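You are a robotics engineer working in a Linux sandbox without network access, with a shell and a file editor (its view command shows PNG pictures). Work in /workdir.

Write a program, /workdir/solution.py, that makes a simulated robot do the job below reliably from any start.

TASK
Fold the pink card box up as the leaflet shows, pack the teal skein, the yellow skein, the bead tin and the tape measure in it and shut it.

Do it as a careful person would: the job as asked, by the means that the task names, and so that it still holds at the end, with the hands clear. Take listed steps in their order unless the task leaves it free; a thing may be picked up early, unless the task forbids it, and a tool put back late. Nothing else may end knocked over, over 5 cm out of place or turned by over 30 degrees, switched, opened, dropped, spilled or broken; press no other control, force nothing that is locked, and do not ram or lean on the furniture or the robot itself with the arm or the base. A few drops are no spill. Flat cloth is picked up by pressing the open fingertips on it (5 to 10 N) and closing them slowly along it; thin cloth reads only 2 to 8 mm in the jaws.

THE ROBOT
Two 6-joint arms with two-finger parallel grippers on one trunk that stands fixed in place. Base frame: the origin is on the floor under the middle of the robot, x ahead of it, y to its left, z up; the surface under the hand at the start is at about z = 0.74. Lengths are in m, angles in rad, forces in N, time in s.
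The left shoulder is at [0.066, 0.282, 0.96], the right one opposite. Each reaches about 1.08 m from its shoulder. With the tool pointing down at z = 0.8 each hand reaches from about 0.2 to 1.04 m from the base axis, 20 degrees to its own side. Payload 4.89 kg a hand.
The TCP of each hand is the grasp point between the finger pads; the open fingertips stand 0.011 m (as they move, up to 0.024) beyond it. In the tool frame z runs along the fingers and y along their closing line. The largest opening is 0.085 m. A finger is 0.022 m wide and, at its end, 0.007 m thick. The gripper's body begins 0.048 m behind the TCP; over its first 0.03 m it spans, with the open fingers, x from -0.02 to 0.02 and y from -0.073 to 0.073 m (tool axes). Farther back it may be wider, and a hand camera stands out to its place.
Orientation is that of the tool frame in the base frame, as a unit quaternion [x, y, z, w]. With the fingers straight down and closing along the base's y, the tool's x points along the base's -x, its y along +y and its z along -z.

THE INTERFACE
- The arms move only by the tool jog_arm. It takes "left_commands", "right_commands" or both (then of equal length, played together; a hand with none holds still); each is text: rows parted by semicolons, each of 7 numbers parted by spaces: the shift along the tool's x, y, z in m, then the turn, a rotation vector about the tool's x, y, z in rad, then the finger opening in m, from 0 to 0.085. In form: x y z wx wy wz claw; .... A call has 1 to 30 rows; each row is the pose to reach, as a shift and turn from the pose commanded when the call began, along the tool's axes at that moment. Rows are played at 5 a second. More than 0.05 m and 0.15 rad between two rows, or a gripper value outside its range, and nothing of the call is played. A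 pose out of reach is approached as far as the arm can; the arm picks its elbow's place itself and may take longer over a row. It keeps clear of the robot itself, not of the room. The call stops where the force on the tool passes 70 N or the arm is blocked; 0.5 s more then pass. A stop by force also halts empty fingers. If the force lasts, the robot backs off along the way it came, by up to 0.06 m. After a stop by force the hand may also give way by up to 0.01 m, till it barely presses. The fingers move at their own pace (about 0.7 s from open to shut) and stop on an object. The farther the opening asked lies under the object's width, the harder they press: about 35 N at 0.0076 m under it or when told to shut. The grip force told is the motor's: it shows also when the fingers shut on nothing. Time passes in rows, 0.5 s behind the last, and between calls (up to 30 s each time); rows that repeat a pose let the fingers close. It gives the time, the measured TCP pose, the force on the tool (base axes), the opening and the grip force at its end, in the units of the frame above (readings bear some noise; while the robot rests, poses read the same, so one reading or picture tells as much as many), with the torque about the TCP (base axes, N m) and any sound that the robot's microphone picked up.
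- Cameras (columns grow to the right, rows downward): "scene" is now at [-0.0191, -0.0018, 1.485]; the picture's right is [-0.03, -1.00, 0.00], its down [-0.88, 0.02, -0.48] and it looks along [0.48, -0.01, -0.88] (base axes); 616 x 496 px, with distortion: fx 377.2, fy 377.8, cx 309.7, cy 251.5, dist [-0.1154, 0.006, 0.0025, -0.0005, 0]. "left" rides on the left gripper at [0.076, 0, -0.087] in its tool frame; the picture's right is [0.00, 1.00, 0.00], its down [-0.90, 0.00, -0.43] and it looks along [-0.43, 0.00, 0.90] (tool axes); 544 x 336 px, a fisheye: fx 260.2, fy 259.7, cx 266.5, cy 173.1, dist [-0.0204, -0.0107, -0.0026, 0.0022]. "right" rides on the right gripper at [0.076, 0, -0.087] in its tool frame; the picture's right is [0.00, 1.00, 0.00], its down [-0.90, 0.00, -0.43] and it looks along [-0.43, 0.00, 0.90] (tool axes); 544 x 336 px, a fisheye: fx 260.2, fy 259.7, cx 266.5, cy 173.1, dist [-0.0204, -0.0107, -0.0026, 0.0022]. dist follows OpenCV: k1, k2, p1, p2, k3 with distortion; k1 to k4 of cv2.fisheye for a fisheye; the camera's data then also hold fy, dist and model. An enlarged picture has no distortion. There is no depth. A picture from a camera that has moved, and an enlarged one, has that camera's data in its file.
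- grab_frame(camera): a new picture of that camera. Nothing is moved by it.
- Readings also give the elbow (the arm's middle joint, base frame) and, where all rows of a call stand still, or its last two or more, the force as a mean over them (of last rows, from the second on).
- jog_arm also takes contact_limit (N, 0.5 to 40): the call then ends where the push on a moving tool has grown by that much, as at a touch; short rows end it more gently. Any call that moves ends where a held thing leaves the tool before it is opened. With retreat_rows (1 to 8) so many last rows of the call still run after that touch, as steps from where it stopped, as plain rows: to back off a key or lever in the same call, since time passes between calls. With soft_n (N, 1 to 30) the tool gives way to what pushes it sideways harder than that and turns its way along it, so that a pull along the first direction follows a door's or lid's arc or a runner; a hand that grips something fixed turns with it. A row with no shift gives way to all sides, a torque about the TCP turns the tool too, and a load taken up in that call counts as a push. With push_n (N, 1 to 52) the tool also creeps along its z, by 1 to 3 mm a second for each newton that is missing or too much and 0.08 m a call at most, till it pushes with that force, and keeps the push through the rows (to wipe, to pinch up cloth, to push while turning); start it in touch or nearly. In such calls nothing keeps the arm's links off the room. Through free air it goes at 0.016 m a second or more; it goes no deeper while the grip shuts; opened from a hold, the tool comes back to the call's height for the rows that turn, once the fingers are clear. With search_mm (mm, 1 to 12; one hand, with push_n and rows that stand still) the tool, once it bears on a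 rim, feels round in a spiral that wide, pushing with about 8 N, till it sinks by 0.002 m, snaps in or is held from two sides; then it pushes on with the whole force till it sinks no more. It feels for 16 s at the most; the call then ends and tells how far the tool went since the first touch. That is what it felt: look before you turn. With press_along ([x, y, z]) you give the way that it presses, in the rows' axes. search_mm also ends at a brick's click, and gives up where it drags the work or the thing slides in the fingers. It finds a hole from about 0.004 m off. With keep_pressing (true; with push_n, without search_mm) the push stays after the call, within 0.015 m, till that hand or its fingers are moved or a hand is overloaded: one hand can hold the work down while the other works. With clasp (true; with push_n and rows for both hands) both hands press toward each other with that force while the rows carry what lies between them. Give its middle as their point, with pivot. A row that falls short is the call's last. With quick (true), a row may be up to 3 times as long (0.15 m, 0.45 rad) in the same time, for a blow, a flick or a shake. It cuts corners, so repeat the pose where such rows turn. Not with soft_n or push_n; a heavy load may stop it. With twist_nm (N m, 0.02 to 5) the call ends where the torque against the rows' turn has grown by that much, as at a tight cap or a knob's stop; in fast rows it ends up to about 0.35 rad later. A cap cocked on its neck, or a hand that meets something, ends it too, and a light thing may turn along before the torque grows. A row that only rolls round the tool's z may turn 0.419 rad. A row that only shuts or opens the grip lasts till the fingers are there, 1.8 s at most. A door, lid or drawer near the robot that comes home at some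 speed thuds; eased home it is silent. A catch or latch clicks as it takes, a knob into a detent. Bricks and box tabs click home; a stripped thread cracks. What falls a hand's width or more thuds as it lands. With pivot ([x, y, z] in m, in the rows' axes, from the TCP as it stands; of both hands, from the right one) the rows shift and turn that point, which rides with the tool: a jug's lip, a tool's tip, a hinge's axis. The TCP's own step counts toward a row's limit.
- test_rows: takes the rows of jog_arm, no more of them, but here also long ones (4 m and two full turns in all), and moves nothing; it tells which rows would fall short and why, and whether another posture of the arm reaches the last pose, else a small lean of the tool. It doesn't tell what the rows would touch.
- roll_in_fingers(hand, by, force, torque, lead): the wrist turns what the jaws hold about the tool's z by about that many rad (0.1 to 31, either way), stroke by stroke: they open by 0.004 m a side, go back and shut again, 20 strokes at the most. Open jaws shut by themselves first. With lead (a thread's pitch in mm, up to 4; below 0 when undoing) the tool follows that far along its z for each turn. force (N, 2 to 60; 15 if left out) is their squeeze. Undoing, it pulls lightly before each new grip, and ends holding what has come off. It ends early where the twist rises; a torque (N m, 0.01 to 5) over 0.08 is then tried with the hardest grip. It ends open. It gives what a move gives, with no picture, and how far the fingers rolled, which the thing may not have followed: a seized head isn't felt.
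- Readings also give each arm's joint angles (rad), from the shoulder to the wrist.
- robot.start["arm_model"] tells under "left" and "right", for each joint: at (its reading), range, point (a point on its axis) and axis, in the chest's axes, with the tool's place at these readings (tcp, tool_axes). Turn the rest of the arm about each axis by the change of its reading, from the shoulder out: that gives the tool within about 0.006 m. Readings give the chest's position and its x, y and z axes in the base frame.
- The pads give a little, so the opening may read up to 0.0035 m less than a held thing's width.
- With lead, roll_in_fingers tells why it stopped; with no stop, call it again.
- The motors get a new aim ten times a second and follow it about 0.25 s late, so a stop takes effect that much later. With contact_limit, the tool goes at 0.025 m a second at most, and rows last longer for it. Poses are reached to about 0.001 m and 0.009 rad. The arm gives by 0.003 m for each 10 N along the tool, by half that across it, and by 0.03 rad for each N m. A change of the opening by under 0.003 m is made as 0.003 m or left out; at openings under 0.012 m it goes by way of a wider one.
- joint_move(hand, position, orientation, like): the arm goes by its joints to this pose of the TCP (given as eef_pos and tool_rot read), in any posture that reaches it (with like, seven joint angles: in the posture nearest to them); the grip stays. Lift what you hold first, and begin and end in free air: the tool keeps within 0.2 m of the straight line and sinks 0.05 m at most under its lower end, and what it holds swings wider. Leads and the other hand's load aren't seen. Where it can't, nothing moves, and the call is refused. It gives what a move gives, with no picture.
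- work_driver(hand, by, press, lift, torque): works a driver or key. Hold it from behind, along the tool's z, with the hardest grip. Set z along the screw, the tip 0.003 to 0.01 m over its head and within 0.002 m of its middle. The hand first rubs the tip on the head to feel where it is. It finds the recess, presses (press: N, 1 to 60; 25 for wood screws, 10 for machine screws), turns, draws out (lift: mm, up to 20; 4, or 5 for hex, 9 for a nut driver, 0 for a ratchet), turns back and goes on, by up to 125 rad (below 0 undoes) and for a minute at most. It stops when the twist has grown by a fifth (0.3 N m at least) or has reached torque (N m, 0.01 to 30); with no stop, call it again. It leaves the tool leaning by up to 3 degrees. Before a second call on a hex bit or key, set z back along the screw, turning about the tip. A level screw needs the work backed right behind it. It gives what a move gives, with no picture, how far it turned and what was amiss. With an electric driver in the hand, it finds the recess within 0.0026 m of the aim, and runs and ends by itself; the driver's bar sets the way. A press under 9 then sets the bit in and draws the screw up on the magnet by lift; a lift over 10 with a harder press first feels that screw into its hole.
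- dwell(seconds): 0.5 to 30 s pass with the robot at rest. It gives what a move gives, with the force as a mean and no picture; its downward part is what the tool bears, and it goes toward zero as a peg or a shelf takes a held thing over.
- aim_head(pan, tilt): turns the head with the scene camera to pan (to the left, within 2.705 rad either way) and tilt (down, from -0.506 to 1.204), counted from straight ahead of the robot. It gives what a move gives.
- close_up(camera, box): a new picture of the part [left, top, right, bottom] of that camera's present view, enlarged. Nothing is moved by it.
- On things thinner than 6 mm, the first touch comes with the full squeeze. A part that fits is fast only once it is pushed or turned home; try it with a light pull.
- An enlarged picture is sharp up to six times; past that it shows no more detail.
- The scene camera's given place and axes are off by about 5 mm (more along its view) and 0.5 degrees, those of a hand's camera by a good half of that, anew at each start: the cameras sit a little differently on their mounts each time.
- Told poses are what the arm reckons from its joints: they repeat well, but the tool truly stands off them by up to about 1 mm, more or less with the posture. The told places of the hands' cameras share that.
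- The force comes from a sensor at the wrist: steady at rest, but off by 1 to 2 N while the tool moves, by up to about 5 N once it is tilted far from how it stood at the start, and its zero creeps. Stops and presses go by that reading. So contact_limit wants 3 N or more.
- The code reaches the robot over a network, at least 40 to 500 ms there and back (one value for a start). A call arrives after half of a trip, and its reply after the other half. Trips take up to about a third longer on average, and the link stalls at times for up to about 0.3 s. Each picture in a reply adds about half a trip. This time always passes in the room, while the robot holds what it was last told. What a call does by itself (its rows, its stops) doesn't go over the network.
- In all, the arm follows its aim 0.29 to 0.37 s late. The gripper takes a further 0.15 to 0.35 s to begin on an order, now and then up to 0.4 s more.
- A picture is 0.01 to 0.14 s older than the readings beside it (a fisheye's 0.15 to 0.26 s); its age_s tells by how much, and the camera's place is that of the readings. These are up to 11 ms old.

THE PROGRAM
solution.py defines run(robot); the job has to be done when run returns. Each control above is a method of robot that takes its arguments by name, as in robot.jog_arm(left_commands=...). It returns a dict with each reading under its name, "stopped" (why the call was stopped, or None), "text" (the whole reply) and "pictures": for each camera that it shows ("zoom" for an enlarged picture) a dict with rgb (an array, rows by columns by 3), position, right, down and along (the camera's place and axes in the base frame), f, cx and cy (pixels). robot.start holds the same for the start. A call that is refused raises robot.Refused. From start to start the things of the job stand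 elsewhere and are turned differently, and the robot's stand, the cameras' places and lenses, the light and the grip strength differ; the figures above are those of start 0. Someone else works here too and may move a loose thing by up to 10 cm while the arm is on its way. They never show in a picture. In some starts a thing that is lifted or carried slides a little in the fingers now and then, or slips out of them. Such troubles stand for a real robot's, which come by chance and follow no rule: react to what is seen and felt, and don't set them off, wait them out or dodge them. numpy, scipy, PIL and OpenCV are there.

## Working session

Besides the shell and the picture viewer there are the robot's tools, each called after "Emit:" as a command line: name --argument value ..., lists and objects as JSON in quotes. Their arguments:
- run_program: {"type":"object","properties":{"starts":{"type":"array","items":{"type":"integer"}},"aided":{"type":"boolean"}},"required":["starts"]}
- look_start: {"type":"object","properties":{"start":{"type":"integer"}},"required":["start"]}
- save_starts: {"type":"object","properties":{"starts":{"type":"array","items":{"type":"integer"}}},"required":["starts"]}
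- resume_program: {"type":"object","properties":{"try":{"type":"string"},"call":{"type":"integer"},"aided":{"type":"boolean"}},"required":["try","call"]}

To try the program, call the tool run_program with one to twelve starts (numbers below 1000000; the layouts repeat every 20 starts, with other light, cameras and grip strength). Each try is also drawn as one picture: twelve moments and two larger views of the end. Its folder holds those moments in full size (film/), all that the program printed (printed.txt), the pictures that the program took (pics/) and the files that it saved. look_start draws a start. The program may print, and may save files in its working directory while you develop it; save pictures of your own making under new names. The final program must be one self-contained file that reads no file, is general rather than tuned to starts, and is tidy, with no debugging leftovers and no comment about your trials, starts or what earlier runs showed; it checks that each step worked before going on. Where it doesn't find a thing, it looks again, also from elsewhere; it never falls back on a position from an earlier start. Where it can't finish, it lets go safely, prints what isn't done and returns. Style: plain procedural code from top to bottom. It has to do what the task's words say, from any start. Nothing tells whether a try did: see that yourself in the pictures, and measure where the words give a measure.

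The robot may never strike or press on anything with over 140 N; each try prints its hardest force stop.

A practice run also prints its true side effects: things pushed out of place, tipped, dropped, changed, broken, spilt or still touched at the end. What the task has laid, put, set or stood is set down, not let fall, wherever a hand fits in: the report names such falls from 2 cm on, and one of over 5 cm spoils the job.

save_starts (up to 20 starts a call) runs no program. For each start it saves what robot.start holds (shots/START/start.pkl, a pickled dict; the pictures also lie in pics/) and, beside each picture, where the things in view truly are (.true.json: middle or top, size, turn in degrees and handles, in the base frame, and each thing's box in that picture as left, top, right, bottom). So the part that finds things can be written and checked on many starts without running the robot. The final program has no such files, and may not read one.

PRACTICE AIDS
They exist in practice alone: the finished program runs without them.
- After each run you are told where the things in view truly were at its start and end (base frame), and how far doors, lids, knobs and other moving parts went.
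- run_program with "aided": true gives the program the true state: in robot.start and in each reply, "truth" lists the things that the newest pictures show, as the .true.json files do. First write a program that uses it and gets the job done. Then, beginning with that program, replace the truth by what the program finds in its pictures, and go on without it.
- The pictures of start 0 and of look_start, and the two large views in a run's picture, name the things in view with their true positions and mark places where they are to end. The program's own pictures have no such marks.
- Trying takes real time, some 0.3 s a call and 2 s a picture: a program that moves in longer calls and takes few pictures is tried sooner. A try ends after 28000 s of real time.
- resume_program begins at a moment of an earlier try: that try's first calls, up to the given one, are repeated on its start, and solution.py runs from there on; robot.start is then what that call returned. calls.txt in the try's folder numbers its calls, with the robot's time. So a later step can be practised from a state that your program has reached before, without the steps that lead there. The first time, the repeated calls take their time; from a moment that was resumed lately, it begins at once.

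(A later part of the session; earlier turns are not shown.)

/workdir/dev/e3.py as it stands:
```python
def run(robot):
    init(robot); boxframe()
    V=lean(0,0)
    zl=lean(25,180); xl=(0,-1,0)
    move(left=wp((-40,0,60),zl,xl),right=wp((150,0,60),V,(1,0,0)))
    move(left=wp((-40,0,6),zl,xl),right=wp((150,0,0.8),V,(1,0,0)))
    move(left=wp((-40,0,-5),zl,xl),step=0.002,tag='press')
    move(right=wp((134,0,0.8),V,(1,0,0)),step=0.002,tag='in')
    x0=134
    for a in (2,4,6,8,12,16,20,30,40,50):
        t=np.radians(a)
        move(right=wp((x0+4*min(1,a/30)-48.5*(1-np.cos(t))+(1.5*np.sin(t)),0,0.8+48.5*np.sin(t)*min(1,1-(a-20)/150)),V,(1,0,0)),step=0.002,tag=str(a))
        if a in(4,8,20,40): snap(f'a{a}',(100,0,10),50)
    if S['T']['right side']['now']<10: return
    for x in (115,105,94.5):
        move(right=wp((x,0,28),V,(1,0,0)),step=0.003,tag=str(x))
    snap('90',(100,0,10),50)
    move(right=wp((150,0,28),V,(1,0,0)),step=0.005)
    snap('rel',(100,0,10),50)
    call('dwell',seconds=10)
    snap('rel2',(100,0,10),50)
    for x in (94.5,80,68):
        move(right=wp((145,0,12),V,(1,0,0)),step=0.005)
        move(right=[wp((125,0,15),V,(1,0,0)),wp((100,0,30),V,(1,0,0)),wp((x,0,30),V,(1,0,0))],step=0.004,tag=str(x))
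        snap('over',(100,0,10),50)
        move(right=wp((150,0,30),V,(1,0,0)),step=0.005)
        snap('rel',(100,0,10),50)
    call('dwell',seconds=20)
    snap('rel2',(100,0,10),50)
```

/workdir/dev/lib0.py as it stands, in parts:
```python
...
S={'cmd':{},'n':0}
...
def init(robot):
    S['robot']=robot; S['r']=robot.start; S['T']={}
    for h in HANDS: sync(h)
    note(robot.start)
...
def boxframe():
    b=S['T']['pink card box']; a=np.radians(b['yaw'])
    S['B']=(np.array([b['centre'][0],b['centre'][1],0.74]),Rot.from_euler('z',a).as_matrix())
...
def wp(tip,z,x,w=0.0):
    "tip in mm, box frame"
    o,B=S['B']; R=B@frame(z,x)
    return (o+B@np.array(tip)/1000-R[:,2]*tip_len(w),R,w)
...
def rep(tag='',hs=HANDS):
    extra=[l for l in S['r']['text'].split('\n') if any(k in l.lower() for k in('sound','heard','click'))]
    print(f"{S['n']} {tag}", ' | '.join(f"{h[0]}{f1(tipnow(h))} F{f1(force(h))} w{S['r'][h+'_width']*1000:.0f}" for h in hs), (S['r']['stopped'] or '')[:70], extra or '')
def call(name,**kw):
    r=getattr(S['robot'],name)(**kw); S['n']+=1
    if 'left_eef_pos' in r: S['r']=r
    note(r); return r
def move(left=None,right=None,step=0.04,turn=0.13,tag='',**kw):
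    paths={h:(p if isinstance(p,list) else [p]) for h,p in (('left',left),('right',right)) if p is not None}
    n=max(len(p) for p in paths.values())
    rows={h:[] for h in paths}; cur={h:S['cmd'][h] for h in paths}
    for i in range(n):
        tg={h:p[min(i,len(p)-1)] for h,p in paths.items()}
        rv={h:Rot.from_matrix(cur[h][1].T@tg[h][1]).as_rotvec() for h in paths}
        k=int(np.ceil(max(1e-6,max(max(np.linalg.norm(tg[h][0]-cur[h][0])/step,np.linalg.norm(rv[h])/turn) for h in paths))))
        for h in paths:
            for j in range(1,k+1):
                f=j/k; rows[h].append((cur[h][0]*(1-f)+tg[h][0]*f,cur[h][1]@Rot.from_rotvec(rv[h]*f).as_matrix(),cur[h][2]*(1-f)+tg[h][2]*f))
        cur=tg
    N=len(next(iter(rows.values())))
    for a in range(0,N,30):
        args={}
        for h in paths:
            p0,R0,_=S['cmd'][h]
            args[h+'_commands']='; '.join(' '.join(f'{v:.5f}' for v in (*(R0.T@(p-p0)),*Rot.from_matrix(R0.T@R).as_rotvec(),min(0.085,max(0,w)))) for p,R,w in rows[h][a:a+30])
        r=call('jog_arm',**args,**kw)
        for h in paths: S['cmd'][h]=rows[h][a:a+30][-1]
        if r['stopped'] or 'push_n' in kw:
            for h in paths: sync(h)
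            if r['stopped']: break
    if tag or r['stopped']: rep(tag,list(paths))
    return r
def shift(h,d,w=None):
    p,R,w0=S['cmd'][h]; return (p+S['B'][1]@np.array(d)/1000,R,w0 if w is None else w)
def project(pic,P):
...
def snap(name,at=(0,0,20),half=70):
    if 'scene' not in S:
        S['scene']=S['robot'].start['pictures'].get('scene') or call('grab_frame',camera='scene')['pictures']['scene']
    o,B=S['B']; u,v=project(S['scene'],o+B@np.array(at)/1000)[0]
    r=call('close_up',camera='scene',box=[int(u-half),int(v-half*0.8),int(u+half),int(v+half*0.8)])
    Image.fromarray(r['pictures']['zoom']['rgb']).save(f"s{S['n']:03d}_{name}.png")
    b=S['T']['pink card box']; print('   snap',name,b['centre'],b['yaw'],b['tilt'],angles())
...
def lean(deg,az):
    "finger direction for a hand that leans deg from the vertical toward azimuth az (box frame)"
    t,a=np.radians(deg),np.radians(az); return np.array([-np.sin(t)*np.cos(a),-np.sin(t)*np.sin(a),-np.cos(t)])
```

View /workdir/dev/port.png

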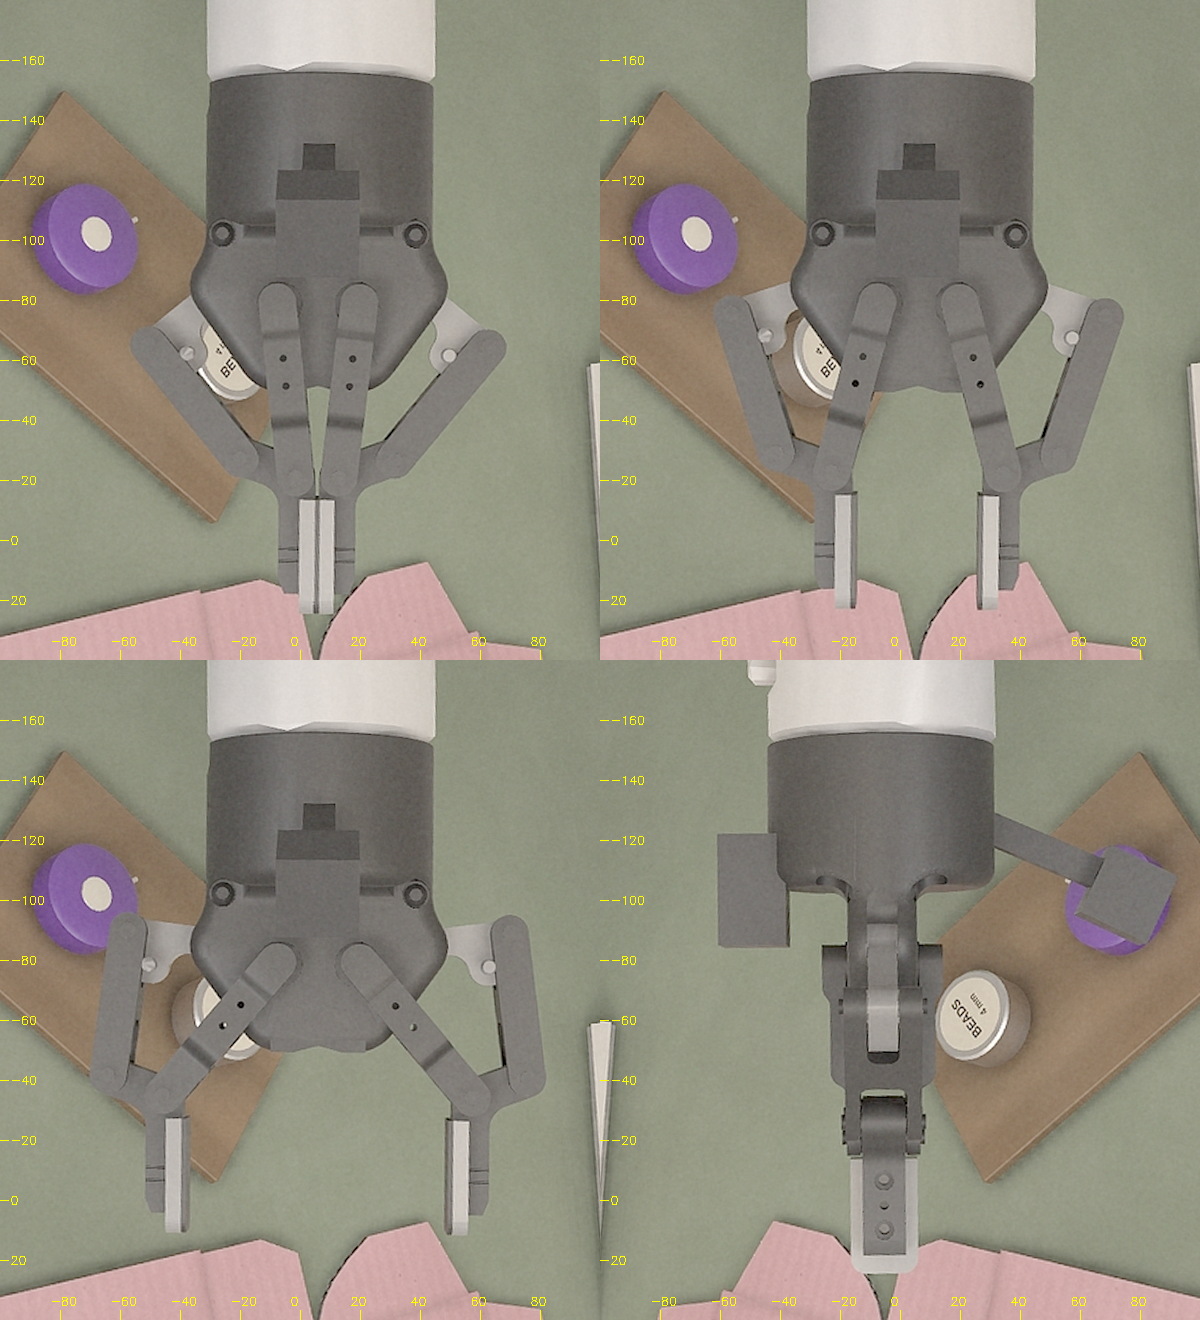

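Emit:
run_program --starts '[6]' --aided true

```text
start 6: the program ran to its end; ended at 22 s after 18 calls; force stops 0; side effects: kit box is still touched; picture: runs/005_start6/film.png
truly, at the start (base frame, m): pink card box middle [0.526, 0.064, 0.741], turned -97.0 degrees; skein middle [0.577, 0.389, 0.757], turned -176.0 degrees; pink card box inside top [0.528, 0.064, 0.743], turned -97.0 degrees; skein middle [0.576, 0.309, 0.757], turned 175.0 degrees; bead tin middle [0.589, -0.173, 0.756], turned -42.0 degrees; tape measure middle [0.527, -0.229, 0.754], turned -20.0 degrees; skein board middle [0.577, 0.349, 0.743], turned 179.0 degrees; notions board middle [0.557, -0.201, 0.743], turned -50.0 degrees; pink card box right back ear middle [0.598, -0.051, 0.741], turned to 0.0 degrees (shut 90.0, open 0.0); pink card box right lid wing middle [0.682, -0.05, 0.741], turned to 0.0 degrees (shut 90.0, open 0.0); pink card box right side middle [0.513, -0.041, 0.741], turned to -0.0 degrees (shut 90.0, open 0.0); pink card box left side middle [0.539, 0.169, 0.741], turned to -0.0 degrees (shut 90.0, open 0.0); pink card box left front ear middle [0.452, 0.18, 0.741], turned to -0.0 degrees (shut 90.0, open 0.0); pink card box left back ear middle [0.623, 0.159, 0.741], turned to 0.0 degrees (shut 90.0, open 0.0); pink card box right front ear middle [0.426, -0.03, 0.741], turned to -0.0 degrees (shut 90.0, open 0.0); pink card box back wall middle [0.611, 0.054, 0.741], turned to -0.0 degrees (shut 90.0, open 0.0)
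truly, at the end (base frame, m): pink card box middle [0.527, 0.066, 0.741], turned -97.0 degrees; skein middle [0.577, 0.389, 0.757], turned -176.0 degrees; pink card box inside top [0.528, 0.065, 0.743], turned -97.0 degrees; skein middle [0.576, 0.309, 0.757], turned 175.0 degrees; bead tin middle [0.589, -0.173, 0.756], turned -42.0 degrees; tape measure middle [0.527, -0.229, 0.754], turned -20.0 degrees; pink card box right side middle [0.514, -0.039, 0.742], turned to 0.8 degrees (shut 90.0, open 0.0); pink card box left side middle [0.54, 0.17, 0.742], turned to 0.0 degrees (shut 90.0, open 0.0); pink card box front wall middle [0.442, 0.076, 0.742], turned to 0.0 degrees (shut 90.0, open 0.0); pink card box back wall middle [0.612, 0.055, 0.741], turned to 0.0 degrees (shut 90.0, open 0.0); pink card box right front ear middle [0.427, -0.028, 0.742], turned to 0.0 degrees (shut 90.0, open 0.0); pink card box right back ear middle [0.598, -0.05, 0.742], turned to 0.0 degrees (shut 90.0, open 0.0); pink card box left back ear middle [0.624, 0.16, 0.742], turned to 0.0 degrees (shut 90.0, open 0.0); pink card box left front ear middle [0.453, 0.181, 0.742], turned to 0.0 degrees (shut 90.0, open 0.0); pink card box wall top middle [0.414, 0.079, 0.742], turned to -0.0 degrees (shut 90.0, open 0.0); pink card box inner wall middle [0.388, 0.083, 0.742], turned to -0.0 degrees (shut 90.0, open 0.0)
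truly, parts that move: pink card box right back ear turns from 90 (shut) to 0 (open) degrees: 0 at the start, 0 to 0 on the way, 0 at the end; pink card box right lid wing turns from 90 (shut) to 0 (open) degrees: 0 at the start, 0 to 0 on the way, 0 at the end; pink card box right side turns from 90 (shut) to 0 (open) degrees: -0 at the start, -0 to 4.5 on the way, 0.8 at the end; pink card box left side turns from 90 (shut) to 0 (open) degrees: -0 at the start, -0 to -0 on the way, 0 at the end; pink card box left front ear turns from 90 (shut) to 0 (open) degrees: -0 at the start, -0 to -0 on the way, 0 at the end; pink card box left back ear turns from 90 (shut) to 0 (open) degrees: 0 at the start, 0 to 0 on the way, 0 at the end; pink card box right front ear turns from 90 (shut) to 0 (open) degrees: -0 at the start, -0 to -0 on the way, 0 at the end; pink card box back wall turns from 90 (shut) to 0 (open) degrees: -0 at the start, -0 to -0 on the way, 0 at the end
3 press l(-39.7 -0.1 3.7) F(-0.5 -6.3 24.8) w0  
4 in r(139.0 -0.3 1.6) F(12.8 0.5 0.3) w0  
5 2 r(138.8 -0.3 2.2) F(11.2 -0.2 -0.5) w0  
6 4 r(138.7 -0.3 3.7) F(11.3 0.1 -0.6) w0  
   snap a4 [0.526, 0.066, 0.741] -97.0 0 right side=2.7
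8 6 r(138.6 -0.3 5.2) F(8.2 -0.7 -1.4) w0  
9 8 r(135.3 -0.3 7.8) F(0.0 0.0 -0.7) w0  
   snap a8 [0.527, 0.066, 0.741] -97.0 0 right side=0.8
11 12 r(134.8 -1.0 11.4) F(-0.5 -0.1 -0.6) w0  
12 16 r(134.8 -1.1 14.9) F(-0.5 -0.3 -0.6) w0  
13 20 r(134.8 -0.7 17.7) F(-0.3 -0.5 -0.5) w0  
   snap a20 [0.527, 0.066, 0.741] -97.0 0 right side=0.8
15 30 r(132.5 -0.6 24.0) F(0.2 -0.6 -0.6) w0  
16 40 r(128.2 -0.7 27.8) F(-0.5 -0.5 -0.6) w0  
   snap a40 [0.527, 0.066, 0.741] -97.0 0 right side=0.8
18 50 r(122.0 -0.6 30.9) F(-0.4 -0.5 -0.4) w0
```

```bash
cd /workdir; cat > dev/e4.py <<'EOF'
def run(robot):
    init(robot); boxframe()
    V=lean(0,0)
    move(right=wp((170,-80,60),V,(1,0,0)))
    for nm,x in (('xz',(1,0,0)),('yz',(0,-1,0))):
        for t in (0,10,20,30,45,55):
            z=lean(t,0)
            move(right=wp((170,-80,14),z,x))
            move(right=wp((170,-80,-6),z,x),step=0.002,contact_limit=3)
            move(right=shift('right',(0,0,-1)),tag=f'{nm} {t}')
            move(right=wp((170,-80,20),z,x))
    zl=lean(25,180); xl=(0,-1,0)
    move(left=wp((-40,0,60),zl,xl),right=wp((150,0,60),V,(0,-1,0)))
    move(left=wp((-40,0,6),zl,xl))
    move(left=wp((-40,0,-5),zl,xl),step=0.002,tag='press')
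    # inner face of the outer finger
    w=0.085
    def inner(X,Z,t):
        z=lean(t,0); e=np.array([np.cos(np.radians(t)),0,-np.sin(np.radians(t))])
        return wp(np.array([X,0,Z])-e*w*500,z,(0,-1,0),w)
    move(right=[inner(140,20,10)]*4)
    move(right=inner(140,1.5,10),tag='down')
    x0=125.5
    move(right=inner(x0,1.5,10),step=0.002,tag='in')
    for a in (2,4,6,8,12,16,20,30):
        t=np.radians(a)
        move(right=inner(x0+2*min(1,a/30)-48.5*(1-np.cos(t)),1.5+48.5*np.sin(t),10+a*0.5),step=0.002,tag=str(a))
        if a in(4,8,16,30): snap(f'a{a}',(100,0,10),50)
EOF
dev/mk e4; sed -i "s/    if tag or r\['stopped'\]: rep/    if tag or (r['stopped'] and 'contact_limit' not in kw): rep/" dev/lib0.py; dev/mk e4
```

```text
(no output)
```

Emit:
run_program --starts '[6]' --aided true

```text
start 6: the program ran to its end; ended at 93 s after 67 calls; force stops 0; side effects: kit box is still touched; picture: runs/006_start6/film.png
truly, at the start (base frame, m): pink card box middle [0.526, 0.064, 0.741], turned -97.0 degrees; skein middle [0.577, 0.389, 0.757], turned -176.0 degrees; pink card box inside top [0.528, 0.064, 0.743], turned -97.0 degrees; skein middle [0.576, 0.309, 0.757], turned 175.0 degrees; bead tin middle [0.589, -0.173, 0.756], turned -42.0 degrees; tape measure middle [0.527, -0.229, 0.754], turned -20.0 degrees; skein board middle [0.577, 0.349, 0.743], turned 179.0 degrees; notions board middle [0.557, -0.201, 0.743], turned -50.0 degrees; pink card box right back ear middle [0.598, -0.051, 0.741], turned to 0.0 degrees (shut 90.0, open 0.0); pink card box right lid wing middle [0.682, -0.05, 0.741], turned to 0.0 degrees (shut 90.0, open 0.0); pink card box right side middle [0.513, -0.041, 0.741], turned to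 -0.0 degrees (shut 90.0, open 0.0); pink card box left side middle [0.539, 0.169, 0.741], turned to -0.0 degrees (shut 90.0, open 0.0); pink card box left front ear middle [0.452, 0.18, 0.741], turned to -0.0 degrees (shut 90.0, open 0.0); pink card box left back ear middle [0.623, 0.159, 0.741], turned to 0.0 degrees (shut 90.0, open 0.0); pink card box right front ear middle [0.426, -0.03, 0.741], turned to -0.0 degrees (shut 90.0, open 0.0); pink card box back wall middle [0.611, 0.054, 0.741], turned to -0.0 degrees (shut 90.0, open 0.0)
truly, at the end (base frame, m): pink card box middle [0.526, 0.064, 0.741], turned -97.0 degrees; skein middle [0.577, 0.389, 0.757], turned -176.0 degrees; pink card box inside top [0.528, 0.064, 0.743], turned -97.0 degrees; skein middle [0.576, 0.309, 0.757], turned 175.0 degrees; bead tin middle [0.589, -0.173, 0.756], turned -42.0 degrees; tape measure middle [0.527, -0.229, 0.754], turned -20.0 degrees; pink card box right side middle [0.513, -0.041, 0.741], turned to 0.0 degrees (shut 90.0, open 0.0); pink card box left side middle [0.539, 0.169, 0.741], turned to 0.0 degrees (shut 90.0, open 0.0); pink card box front wall middle [0.441, 0.075, 0.742], turned to -0.0 degrees (shut 90.0, open 0.0); pink card box right front ear middle [0.427, -0.03, 0.742], turned to 0.0 degrees (shut 90.0, open 0.0); pink card box back wall middle [0.611, 0.054, 0.741], turned to 0.0 degrees (shut 90.0, open 0.0); pink card box right back ear middle [0.598, -0.051, 0.742], turned to 0.0 degrees (shut 90.0, open 0.0); pink card box left back ear middle [0.624, 0.159, 0.741], turned to 0.0 degrees (shut 90.0, open 0.0); pink card box left front ear middle [0.452, 0.179, 0.742], turned to -0.0 degrees (shut 90.0, open 0.0); pink card box wall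 top middle [0.414, 0.078, 0.742], turned to -0.0 degrees (shut 90.0, open 0.0); pink card box inner wall middle [0.387, 0.081, 0.742], turned to -0.0 degrees (shut 90.0, open 0.0)
truly, parts that move: pink card box right back ear turns from 90 (shut) to 0 (open) degrees: 0 at the start, 0 to 0 on the way, 0 at the end; pink card box right lid wing turns from 90 (shut) to 0 (open) degrees: 0 at the start, 0 to 0 on the way, 0 at the end; pink card box right side turns from 90 (shut) to 0 (open) degrees: -0 at the start, -0 to -0 on the way, 0 at the end; pink card box left side turns from 90 (shut) to 0 (open) degrees: -0 at the start, -0 to -0 on the way, 0 at the end; pink card box left front ear turns from 90 (shut) to 0 (open) degrees: -0 at the start, -0 to -0 on the way, -0 at the end; pink card box left back ear turns from 90 (shut) to 0 (open) degrees: 0 at the start, 0 to 0 on the way, 0 at the end; pink card box right front ear turns from 90 (shut) to 0 (open) degrees: -0 at the start, -0 to -0 on the way, 0 at the end; pink card box back wall turns from 90 (shut) to 0 (open) degrees: -0 at the start, -0 to -0 on the way, 0 at the end
4 xz 0 r(170.3 -80.2 -0.1) F(0.3 -0.8 3.0) w0  
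8 xz 10 r(170.0 -80.4 1.6) F(-0.2 -0.6 2.2) w0  
12 xz 20 r(169.7 -79.5 3.7) F(-0.4 -0.0 2.6) w0  
16 xz 30 r(170.2 -79.9 5.4) F(-0.4 0.5 2.5) w0  
20 xz 45 r(169.8 -80.2 7.7) F(-0.8 1.5 2.0) w0  
24 xz 55 r(170.4 -80.0 8.9) F(0.9 3.2 1.6) w0  
28 yz 0 r(169.4 -80.3 -0.0) F(-0.0 -0.8 3.1) w0  
32 yz 10 r(169.4 -79.8 0.5) F(0.1 -0.3 2.9) w0  
36 yz 20 r(170.0 -79.7 1.3) F(-0.2 -0.4 2.6) w0  
40 yz 30 r(170.6 -80.8 1.8) F(-0.4 1.0 2.0) w0  
44 yz 45 r(170.1 -79.4 2.9) F(0.1 1.8 1.8) w0  
48 yz 55 r(169.8 -80.1 5.1) F(-0.5 1.8 2.0) w0  
52 press l(-39.6 -0.0 3.6) F(-1.1 -5.7 24.6) w0  
54 down r(98.4 -0.3 8.9) F(-0.5 0.1 -0.4) w85  
55 in r(84.1 -0.7 10.1) F(1.5 0.4 2.8) w85  
56 2 r(83.3 -0.6 11.5) F(0.1 0.2 1.1) w85  
57 4 r(83.6 -0.5 13.0) F(-0.3 0.1 -0.9) w85  
   snap a4 [0.526, 0.064, 0.741] -97.0 0 
59 6 r(83.3 -0.5 15.6) F(0.1 0.6 -0.5) w85  
60 8 r(83.6 -1.0 18.1) F(-0.2 0.5 -0.3) w85  
   snap a8 [0.526, 0.064, 0.741] -97.0 0 
62 12 r(84.2 -0.7 23.0) F(-0.0 0.4 -0.7) w85  
63 16 r(83.3 -0.6 27.5) F(-0.3 0.1 -0.7) w85  
   snap a16 [0.526, 0.064, 0.741] -97.0 0 
65 20 r(83.5 -0.9 31.9) F(-0.5 0.7 -0.9) w85  
66 30 r(81.9 -0.6 43.0) F(-0.6 0.4 -0.9) w85  
   snap a30 [0.526, 0.064, 0.741] -97.0 0
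```

```bash
cd /workdir; cat > dev/e5.py <<'EOF'
def side():
    r=call('close_up',camera='scene',box=S['bx']); return S['T']['right side']['now']
def run(robot):
    init(robot); boxframe()
    V=lean(0,0)
    u,v=project(robot.start['pictures']['scene'],wp((125,0,5),V,(1,0,0))[0]+[0,0,-0.024])[0]; S['bx']=[int(u-45),int(v-36),int(u+45),int(v+36)]
    zl=lean(25,180); xl=(0,-1,0)
    move(left=wp((-40,0,60),zl,xl),right=wp((150,0,60),V,(0,-1,0)))
    move(left=wp((-40,0,6),zl,xl))
    move(left=wp((-40,0,-7),zl,xl),step=0.002,tag='press')
    def inner(X,Z,t=3.5,w=0.08):
        z=lean(t,0); e=np.array([np.cos(np.radians(t)),0,-np.sin(np.radians(t))])
        return wp(np.array([X,0,Z])-e*w*500,z,(0,-1,0),w)
    def back(X,Z): return wp((X+5.5,0,Z),lean(4,0),(0,-1,0),0.004)
    def xz(X,Z): return wp((X+11,0,Z+0.4),lean(2,0),(1,0,0),0.004)
    for nm,f in (('inner',inner),('back',back),('xz',xz)):
        move(right=[f(140,30)]*4)
        move(right=f(140,0),tag=nm)
        x0=123
        move(right=f(x0,0),step=0.002,tag='in')
        for a in (3,6,9,12,16,22):
            t=np.radians(a)
            move(right=f(x0-48.5*(1-np.cos(t)),48.5*np.sin(t)),step=0.002)
            rep(f'a={a} side={side()}',['right'])
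        move(right=shift('right',(12,0,0)))
        print('released',side())
        move(right=shift('right',(0,0,40)))
        if S['T']['right side']['now']>2:
            move(right=[wp((120,0,60),V,(0,-1,0))]*3); move(right=wp((120,0,2),V,(0,-1,0)),step=0.005,tag='flatten');move(right=wp((120,0,40),V,(0,-1,0))); print('flattened',side())
EOF
dev/mk e5
```

```text
(no output)
```

Emit:
run_program --starts '[6]' --aided true

```text
start 6: the program ran to its end; ended at 63 s after 61 calls; force stops 0; side effects: kit box is still touched; picture: runs/007_start6/film.png
truly, at the start (base frame, m): pink card box middle [0.526, 0.064, 0.741], turned -97.0 degrees; skein middle [0.577, 0.389, 0.757], turned -176.0 degrees; pink card box inside top [0.528, 0.064, 0.743], turned -97.0 degrees; skein middle [0.576, 0.309, 0.757], turned 175.0 degrees; bead tin middle [0.589, -0.173, 0.756], turned -42.0 degrees; tape measure middle [0.527, -0.229, 0.754], turned -20.0 degrees; skein board middle [0.577, 0.349, 0.743], turned 179.0 degrees; notions board middle [0.557, -0.201, 0.743], turned -50.0 degrees; pink card box right back ear middle [0.598, -0.051, 0.741], turned to 0.0 degrees (shut 90.0, open 0.0); pink card box right lid wing middle [0.682, -0.05, 0.741], turned to 0.0 degrees (shut 90.0, open 0.0); pink card box right side middle [0.513, -0.041, 0.741], turned to -0.0 degrees (shut 90.0, open 0.0); pink card box left side middle [0.539, 0.169, 0.741], turned to -0.0 degrees (shut 90.0, open 0.0); pink card box left front ear middle [0.452, 0.18, 0.741], turned to -0.0 degrees (shut 90.0, open 0.0); pink card box left back ear middle [0.623, 0.159, 0.741], turned to 0.0 degrees (shut 90.0, open 0.0); pink card box right front ear middle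 [0.426, -0.03, 0.741], turned to -0.0 degrees (shut 90.0, open 0.0); pink card box back wall middle [0.611, 0.054, 0.741], turned to -0.0 degrees (shut 90.0, open 0.0)
truly, at the end (base frame, m): pink card box middle [0.527, 0.066, 0.741], turned -97.0 degrees; skein middle [0.577, 0.389, 0.757], turned -176.0 degrees; pink card box inside top [0.529, 0.066, 0.743], turned -97.0 degrees; skein middle [0.576, 0.309, 0.757], turned 175.0 degrees; bead tin middle [0.589, -0.173, 0.756], turned -42.0 degrees; tape measure middle [0.527, -0.229, 0.754], turned -20.0 degrees; pink card box left side middle [0.54, 0.171, 0.742], turned to 0.0 degrees (shut 90.0, open 0.0); pink card box right side middle [0.514, -0.039, 0.743], turned to 4.2 degrees (shut 90.0, open 0.0); pink card box front wall middle [0.442, 0.076, 0.742], turned to 0.0 degrees (shut 90.0, open 0.0); pink card box back wall middle [0.612, 0.055, 0.742], turned to 0.0 degrees (shut 90.0, open 0.0); pink card box left back ear middle [0.624, 0.16, 0.742], turned to 0.0 degrees (shut 90.0, open 0.0); pink card box left front ear middle [0.453, 0.181, 0.742], turned to 0.0 degrees (shut 90.0, open 0.0); pink card box right front ear middle [0.427, -0.028, 0.743], turned to 0.0 degrees (shut 90.0, open 0.0); pink card box right back ear middle [0.599, -0.049, 0.743], turned to 0.0 degrees (shut 90.0, open 0.0); pink card box wall top middle [0.415, 0.08, 0.742], turned to -0.0 degrees (shut 90.0, open 0.0); pink card box inner wall middle [0.388, 0.083, 0.742], turned to -0.0 degrees (shut 90.0, open 0.0)
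truly, parts that move: pink card box right back ear turns from 90 (shut) to 0 (open) degrees: 0 at the start, 0 to 0 on the way, 0 at the end; pink card box right lid wing turns from 90 (shut) to 0 (open) degrees: 0 at the start, 0 to 0 on the way, 0 at the end; pink card box right side turns from 90 (shut) to 0 (open) degrees: -0 at the start, -0 to 21.8 on the way, 4.2 at the end; pink card box left side turns from 90 (shut) to 0 (open) degrees: -0 at the start, -0 to -0 on the way, 0 at the end; pink card box left front ear turns from 90 (shut) to 0 (open) degrees: -0 at the start, -0 to -0 on the way, 0 at the end; pink card box left back ear turns from 90 (shut) to 0 (open) degrees: 0 at the start, 0 to 0 on the way, 0 at the end; pink card box right front ear turns from 90 (shut) to 0 (open) degrees: -0 at the start, -0 to -0 on the way, 0 at the end; pink card box back wall turns from 90 (shut) to 0 (open) degrees: -0 at the start, -0 to -0 on the way, 0 at the end
3 press l(-40.3 -0.5 3.4) F(-1.3 -6.8 27.8) w0  
5 inner r(100.2 -0.9 3.3) F(-0.3 -0.3 -0.2) w81  
6 in r(84.1 -0.2 5.4) F(2.6 -0.5 4.0) w81  
8 a=3 side=-0.0 r(83.4 -0.9 5.8) F(-0.5 -0.2 -0.4) w81  
10 a=6 side=-0.0 r(83.2 -0.7 8.4) F(-0.3 -0.5 -0.5) w81  
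12 a=9 side=-0.0 r(82.5 -1.0 10.9) F(-0.4 -0.3 -0.5) w81  
14 a=12 side=-0.0 r(82.6 -0.8 13.5) F(-0.5 -0.3 -0.5) w81  
16 a=16 side=0.0 r(82.0 -0.4 16.6) F(-0.3 -0.1 -0.6) w81  
18 a=22 side=0.0 r(80.0 -0.7 21.3) F(-0.5 -0.6 -0.8) w81  
released 0.0
23 back r(145.7 -0.8 0.4) F(-0.1 -1.4 1.1) w4  
24 in r(129.7 -0.4 1.8) F(2.0 -0.4 2.8) w4  
26 a=3 side=-0.0 r(129.3 -0.8 2.5) F(0.3 -0.2 0.5) w4  
28 a=6 side=-0.0 r(128.3 -1.0 5.2) F(-0.3 -0.2 -0.6) w4  
30 a=9 side=-0.0 r(128.5 -0.7 8.1) F(-0.2 -0.3 -0.7) w4  
32 a=12 side=-0.0 r(127.7 -0.8 10.5) F(-0.1 -0.5 -0.4) w4  
34 a=16 side=0.0 r(127.6 -0.4 14.3) F(-0.3 -0.2 -0.4) w4  
36 a=22 side=0.0 r(125.3 -0.8 18.4) F(-0.5 -0.1 -0.7) w4  
released 0.0
41 xz r(151.6 -0.4 1.2) F(-0.2 -0.1 -0.2) w4  
42 in r(138.7 -0.2 0.9) F(14.3 0.7 1.7) w2  
44 a=3 side=1.9 r(138.8 -0.6 2.5) F(12.3 0.5 -0.6) w1  
46 a=6 side=5.2 r(138.2 -0.5 5.5) F(11.3 1.3 -0.9) w1  
48 a=9 side=8.6 r(137.8 -0.9 8.3) F(11.3 1.5 -1.2) w1  
50 a=12 side=11.2 r(137.7 -0.6 10.3) F(11.4 1.0 -1.2) w1  
52 a=16 side=15.1 r(136.7 -0.7 13.5) F(11.9 1.2 -1.1) w1  
54 a=22 side=21.8 r(134.9 -1.0 18.9) F(11.6 1.3 0.5) w0  
55  r(142.9 -0.3 19.1) F(-0.4 0.1 -0.6) w4 stopped in row 1 (right hand): the held thing left the tool; the comma 
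released 4.6
59 flatten r(119.5 0.2 2.9) F(0.6 -0.9 2.8) w0  
flattened 4.2
```

```bash
cd /workdir; cat > dev/e6.py <<'EOF'
def side():
    r=call('close_up',camera='scene',box=S['bx']); return S['T']['right side']['now']
def run(robot):
    init(robot); boxframe()
    V=lean(0,0)
    u,v=project(robot.start['pictures']['scene'],wp((95,0,15),V,(1,0,0))[0]+[0,0,-0.024])[0]; S['bx']=[int(u-55),int(v-44),int(u+55),int(v+44)]
    zl=lean(25,180); xl=(0,-1,0)
    move(left=wp((-50,0,60),zl,xl),right=wp((150,0,60),V,(1,0,0)))
    move(left=wp((-50,0,6),zl,xl))
    move(left=wp((-50,0,-7),zl,xl),step=0.002,tag='press')
    def xz(X,Z,t=2): return wp((X+11,0,Z+0.4),lean(t,0),(1,0,0),0.0)
    f=xz
    move(right=f(140,0)); move(right=f(124,0),step=0.002,tag='in')
    path=[f(124-48.5*(1-np.cos(t)),48.5*np.sin(t)) for t in np.radians([3,6,9,12,16,22,28])]
    move(right=path,step=0.003); rep(f'side={side()}',['right'])
    def at(a,r=38):
        t=np.radians(a); return f(81.5+r*np.cos(t)+1.5*np.sin(t),1.5+r*np.sin(t)-1.5*np.cos(t),10)
    move(right=[f(117,27),f(113,30)],step=0.003); rep(f'side={side()}',['right'])
    lo=40
    for a in (60,90,90,105,120,135):
        move(right=[at(b) for b in np.linspace(max(lo,50),a,6)],step=0.006); rep(f'a={a} side={side()}',['right'])
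        if a==120:
            call('dwell',seconds=10); rep(f'held side={side()}',['right'])
        lo=a-45
        r=move(right=[at(b) for b in np.linspace(a,max(lo,35),6)],step=0.006)
        if r['stopped']: move(right=at(max(lo,35)),step=0.006)
        rep(f'released side={side()}',['right'])
        if a in(90,135):
            call('dwell',seconds=20); rep(f'later side={side()}',['right'])
    snap('end')
EOF
dev/mk e6
```

```text
(no output)
```

Emit:
run_program --starts '[6]' --aided true

```text
start 6: the program ran to its end; ended at 116 s after 42 calls; force stops 0; side effects: kit box is still touched; picture: runs/008_start6/film.png
truly, at the start (base frame, m): pink card box middle [0.526, 0.064, 0.741], turned -97.0 degrees; skein middle [0.577, 0.389, 0.757], turned -176.0 degrees; pink card box inside top [0.528, 0.064, 0.743], turned -97.0 degrees; skein middle [0.576, 0.309, 0.757], turned 175.0 degrees; bead tin middle [0.589, -0.173, 0.756], turned -42.0 degrees; tape measure middle [0.527, -0.229, 0.754], turned -20.0 degrees; skein board middle [0.577, 0.349, 0.743], turned 179.0 degrees; notions board middle [0.557, -0.201, 0.743], turned -50.0 degrees; pink card box right back ear middle [0.598, -0.051, 0.741], turned to 0.0 degrees (shut 90.0, open 0.0); pink card box right lid wing middle [0.682, -0.05, 0.741], turned to 0.0 degrees (shut 90.0, open 0.0); pink card box right side middle [0.513, -0.041, 0.741], turned to -0.0 degrees (shut 90.0, open 0.0); pink card box left side middle [0.539, 0.169, 0.741], turned to -0.0 degrees (shut 90.0, open 0.0); pink card box left front ear middle [0.452, 0.18, 0.741], turned to -0.0 degrees (shut 90.0, open 0.0); pink card box left back ear middle [0.623, 0.159, 0.741], turned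 to 0.0 degrees (shut 90.0, open 0.0); pink card box right front ear middle [0.426, -0.03, 0.741], turned to -0.0 degrees (shut 90.0, open 0.0); pink card box back wall middle [0.611, 0.054, 0.741], turned to -0.0 degrees (shut 90.0, open 0.0)
truly, at the end (base frame, m): pink card box middle [0.527, 0.065, 0.741], turned -97.0 degrees; skein middle [0.577, 0.389, 0.757], turned -176.0 degrees; pink card box inside top [0.529, 0.064, 0.743], turned -97.0 degrees; skein middle [0.576, 0.309, 0.757], turned 175.0 degrees; bead tin middle [0.589, -0.173, 0.756], turned -42.0 degrees; tape measure middle [0.527, -0.229, 0.754], turned -20.0 degrees; pink card box left side middle [0.541, 0.169, 0.742], turned to 0.0 degrees (shut 90.0, open 0.0); pink card box right side middle [0.514, -0.04, 0.742], turned to 0.0 degrees (shut 90.0, open 0.0); pink card box left back ear middle [0.625, 0.159, 0.742], turned to 0.0 degrees (shut 90.0, open 0.0); pink card box left front ear middle [0.454, 0.18, 0.742], turned to 0.0 degrees (shut 90.0, open 0.0); pink card box right front ear middle [0.428, -0.029, 0.742], turned to 0.0 degrees (shut 90.0, open 0.0); pink card box front wall middle [0.442, 0.075, 0.742], turned to 0.0 degrees (shut 90.0, open 0.0); pink card box back wall middle [0.613, 0.054, 0.741], turned to 0.0 degrees (shut 90.0, open 0.0); pink card box right back ear middle [0.599, -0.051, 0.742], turned to 0.0 degrees (shut 90.0, open 0.0); pink card box wall top middle [0.415, 0.079, 0.742], turned to -0.0 degrees (shut 90.0, open 0.0); pink card box inner wall middle [0.388, 0.082, 0.742], turned to -0.0 degrees (shut 90.0, open 0.0)
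truly, parts that move: pink card box right back ear turns from 90 (shut) to 0 (open) degrees: 0 at the start, 0 to 0 on the way, 0 at the end; pink card box right lid wing turns from 90 (shut) to 0 (open) degrees: 0 at the start, 0 to 0 on the way, 0 at the end; pink card box right side turns from 90 (shut) to 0 (open) degrees: -0 at the start, -0 to -0 on the way, 0 at the end; pink card box left side turns from 90 (shut) to 0 (open) degrees: -0 at the start, -0 to -0 on the way, 0 at the end; pink card box left front ear turns from 90 (shut) to 0 (open) degrees: -0 at the start, -0 to -0 on the way, 0 at the end; pink card box left back ear turns from 90 (shut) to 0 (open) degrees: 0 at the start, 0 to 0 on the way, 0 at the end; pink card box right front ear turns from 90 (shut) to 0 (open) degrees: -0 at the start, -0 to -0 on the way, 0 at the end; pink card box back wall turns from 90 (shut) to 0 (open) degrees: -0 at the start, -0 to -0 on the way, 0 at the end
3 press l(-50.1 -0.1 3.4) F(-0.6 -7.7 27.8) w0  
5 in r(139.0 -0.6 0.7) F(12.5 0.5 1.5) w0  
7 side=0.0 r(129.9 -0.9 23.7) F(-0.3 -0.3 -0.6) w0  
9 side=0.0 r(124.9 -0.7 30.5) F(-0.4 -0.3 -0.6) w0  
11 a=60 side=0.0 r(112.8 -1.0 34.3) F(-0.2 -0.3 -0.4) w0  
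13 released side=0.0 r(124.6 -0.7 22.9) F(-0.2 0.1 -0.1) w0  
15 a=90 side=0.0 r(94.3 -0.7 40.8) F(0.0 0.0 -0.9) w0  
17 released side=0.0 r(120.8 -0.8 28.3) F(-0.3 0.1 -0.4) w0  
19 later side=0.0 r(120.9 -0.7 28.4) F(-0.3 -0.0 -0.1) w0  
21 a=90 side=0.0 r(94.1 -0.5 40.4) F(-0.2 0.1 -0.3) w0  
23 released side=0.0 r(120.6 -0.6 28.1) F(-0.5 0.2 0.0) w0  
25 later side=0.0 r(120.6 -0.5 28.1) F(-0.6 0.1 -0.1) w0  
27 a=105 side=0.0 r(84.6 -0.8 39.3) F(-0.3 0.3 -0.4) w0  
29 released side=0.0 r(113.1 -1.2 34.5) F(-0.4 0.2 -0.4) w0  
31 a=120 side=0.0 r(75.2 -0.7 35.8) F(0.1 0.1 -0.4) w0  
33 held side=0.0 r(75.3 -0.7 35.8) F(0.2 0.0 -0.3) w0  
35 released side=0.0 r(104.3 -0.6 38.6) F(-0.2 0.5 -0.4) w0  
37 a=135 side=0.0 r(66.8 -0.7 30.5) F(-0.2 0.3 -0.9) w0  
39 released side=0.0 r(94.0 -0.7 40.1) F(-0.5 0.2 -0.6) w0  
41 later side=0.0 r(94.1 -0.7 39.9) F(-0.4 0.3 -0.6) w0  
   snap end [0.527, 0.065, 0.741] -97.0 0
```

```bash
cd /workdir; cat > dev/e7.py <<'EOF'
def side():
    r=call('close_up',camera='scene',box=S['bx']); return S['T']['right side']['now']
def run(robot):
    init(robot); boxframe()
    V=lean(0,0)
    u,v=project(robot.start['pictures']['scene'],wp((125,0,5),V,(1,0,0))[0]+[0,0,-0.024])[0]; S['bx']=[int(u-45),int(v-36),int(u+45),int(v+36)]
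    zl=lean(25,180); xl=(0,-1,0)
    move(left=wp((-40,0,60),zl,xl),right=wp((150,0,60),V,(1,0,0)))
    move(left=wp((-40,0,6),zl,xl))
    move(left=wp((-40,0,-7),zl,xl),step=0.002,tag='press')
    for w,t0,cont in ((0,2,0),(0.03,2,0),(0.03,2,1),(0,5,1),(0.03,5,1)):
        def f(X,Z): return wp((X+11,0,Z+0.4),lean(t0,0),(1,0,0),w)
        print('w',w,'lean',t0,'cont',cont)
        move(right=[f(140,30)]*4)
        move(right=f(140,0))
        x0=123
        move(right=f(x0,0),step=0.002,tag='in')
        P=[f(x0-48.5*(1-np.cos(t)),48.5*np.sin(t)) for t in np.radians([3,6,9,12,15])]
        for p in ([P] if cont else P):
            move(right=p,step=0.003)
            rep(f'side={side()}',['right'])
        r=move(right=shift('right',(14,0,0)))
        if r['stopped']: move(right=shift('right',(10,0,0)))
        print('released',side())
        move(right=shift('right',(0,0,20)))
EOF
dev/mk e7
```

```text
(no output)
```

Emit:
run_program --starts '[6]' --aided true

```text
start 6: the program ran to its end; ended at 59 s after 59 calls; force stops 0; side effects: kit box is still touched; picture: runs/009_start6/film.png
truly, at the start (base frame, m): pink card box middle [0.526, 0.064, 0.741], turned -97.0 degrees; skein middle [0.577, 0.389, 0.757], turned -176.0 degrees; pink card box inside top [0.528, 0.064, 0.743], turned -97.0 degrees; skein middle [0.576, 0.309, 0.757], turned 175.0 degrees; bead tin middle [0.589, -0.173, 0.756], turned -42.0 degrees; tape measure middle [0.527, -0.229, 0.754], turned -20.0 degrees; skein board middle [0.577, 0.349, 0.743], turned 179.0 degrees; notions board middle [0.557, -0.201, 0.743], turned -50.0 degrees; pink card box right back ear middle [0.598, -0.051, 0.741], turned to 0.0 degrees (shut 90.0, open 0.0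); pink card box right lid wing middle [0.682, -0.05, 0.741], turned to 0.0 degrees (shut 90.0, open 0.0); pink card box right side middle [0.513, -0.041, 0.741], turned to -0.0 degrees (shut 90.0, open 0.0); pink card box left side middle [0.539, 0.169, 0.741], turned to -0.0 degrees (shut 90.0, open 0.0); pink card box left front ear middle [0.452, 0.18, 0.741], turned to -0.0 degrees (shut 90.0, open 0.0); pink card box left back ear middle [0.623, 0.159, 0.741], turned to 0.0 degrees (shut 90.0, open 0.0); pink card box right front ear middle [0.426, -0.03, 0.741], turned to -0.0 degrees (shut 90.0, open 0.0); pink card box back wall middle [0.611, 0.054, 0.741], turned to -0.0 degrees (shut 90.0, open 0.0)
truly, at the end (base frame, m): pink card box middle [0.527, 0.066, 0.741], turned -97.0 degrees; skein middle [0.577, 0.389, 0.757], turned -176.0 degrees; pink card box inside top [0.529, 0.066, 0.743], turned -97.0 degrees; skein middle [0.576, 0.309, 0.757], turned 175.0 degrees; bead tin middle [0.589, -0.173, 0.756], turned -42.0 degrees; tape measure middle [0.527, -0.229, 0.754], turned -20.0 degrees; pink card box left side middle [0.54, 0.171, 0.742], turned to 0.0 degrees (shut 90.0, open 0.0); pink card box right side middle [0.514, -0.039, 0.742], turned to 0.1 degrees (shut 90.0, open 0.0); pink card box front wall middle [0.442, 0.076, 0.742], turned to 0.0 degrees (shut 90.0, open 0.0); pink card box back wall middle [0.612, 0.055, 0.741], turned to 0.0 degrees (shut 90.0, open 0.0); pink card box left back ear middle [0.625, 0.16, 0.742], turned to 0.0 degrees (shut 90.0, open 0.0); pink card box left front ear middle [0.453, 0.181, 0.742], turned to 0.0 degrees (shut 90.0, open 0.0); pink card box right front ear middle [0.427, -0.028, 0.742],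 turned to 0.0 degrees (shut 90.0, open 0.0); pink card box right back ear middle [0.599, -0.049, 0.742], turned to 0.0 degrees (shut 90.0, open 0.0); pink card box wall top middle [0.415, 0.08, 0.742], turned to -0.0 degrees (shut 90.0, open 0.0); notions board middle [0.557, -0.201, 0.743], turned -50.0 degrees
truly, parts that move: pink card box right back ear turns from 90 (shut) to 0 (open) degrees: 0 at the start, 0 to 0 on the way, 0 at the end; pink card box right lid wing turns from 90 (shut) to 0 (open) degrees: 0 at the start, 0 to 0 on the way, 0 at the end; pink card box right side turns from 90 (shut) to 0 (open) degrees: -0 at the start, -0 to 14.5 on the way, 0.1 at the end; pink card box left side turns from 90 (shut) to 0 (open) degrees: -0 at the start, -0 to -0 on the way, 0 at the end; pink card box left front ear turns from 90 (shut) to 0 (open) degrees: -0 at the start, -0 to -0 on the way, 0 at the end; pink card box left back ear turns from 90 (shut) to 0 (open) degrees: 0 at the start, 0 to 0 on the way, 0 at the end; pink card box right front ear turns from 90 (shut) to 0 (open) degrees: -0 at the start, -0 to -0 on the way, 0 at the end; pink card box back wall turns from 90 (shut) to 0 (open) degrees: -0 at the start, -0 to -0 on the way, 0 at the end
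3 press l(-39.9 0.1 3.6) F(-0.6 -6.8 27.8) w0  
w 0 lean 2 cont 0
6 in r(139.0 -0.5 0.7) F(12.7 0.5 -0.2) w0  
8 side=2.4 r(139.0 -0.3 2.5) F(12.7 0.9 -0.7) w0  
10 side=5.6 r(138.4 -0.5 5.3) F(11.1 1.2 -1.1) w0  
12 side=8.5 r(137.7 -0.2 7.7) F(12.1 1.2 -1.2) w0  
14 side=11.3 r(137.4 -0.8 10.5) F(11.0 1.2 -0.9) w0  
16 side=-0.0 r(133.0 -1.1 13.3) F(-0.6 -0.5 -0.5) w0  
released -0.0
w 0.03 lean 2 cont 0
22 in r(138.8 -1.0 1.0) F(13.8 -2.0 0.9) w30  
24 side=1.9 r(138.6 -0.8 2.6) F(12.9 0.4 -1.1) w30  
26 side=4.6 r(138.1 -0.8 4.7) F(12.2 -0.9 -1.1) w30  
28 side=7.6 r(137.8 -0.7 7.1) F(11.4 1.5 -0.9) w30  
30 side=11.1 r(137.5 -0.9 9.7) F(12.0 1.3 -1.2) w30  
32 side=14.4 r(136.9 -0.7 12.7) F(11.4 0.1 -1.2) w30  
released 0.0
w 0.03 lean 2 cont 1
38 in r(138.6 -0.5 0.8) F(12.8 -0.1 0.1) w30  
40 side=14.4 r(137.0 -0.6 12.8) F(11.9 1.4 -1.2) w30  
released 0.0
w 0 lean 5 cont 1
46 in r(138.5 -0.9 0.8) F(12.1 0.7 3.2) w0  
48 side=13.1 r(136.6 -1.1 12.5) F(11.0 1.5 -0.5) w0  
released 0.1
w 0.03 lean 5 cont 1
54 in r(138.3 -0.6 0.9) F(12.8 1.3 4.0) w30  
56 side=13.4 r(137.1 -0.5 11.9) F(10.2 2.9 -1.4) w30  
released 0.1
```

```bash
cd /workdir; python3 - <<'EOF'
s=open('dev/e6.py').read()
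s=s.replace("def xz(X,Z,t=2): return wp((X+11,0,Z+0.4),lean(t,0),(1,0,0),0.0)","def xz(X,Z,t=5): return wp((X+11,0,Z+0.4),lean(t,0),(1,0,0),0.03)")
s=s.replace("right=wp((150,0,60),V,(1,0,0)))","right=wp((150,0,60),V,(1,0,0),0.03))").replace("124","121").replace("(-50,0,-7)","(-50,0,-10)")
s=s.replace("    move(right=[f(117,27),f(113,30)],step=0.003); rep(f'side={side()}',['right'])","    if S['T']['right side']['now']<10: return\n    move(right=[f(113,26),f(111,28)],step=0.003); rep(f'side={side()}',['right'])")
open('dev/e6.py','w').write(s)
EOF
dev/mk e6
```

```text
(no output)
```

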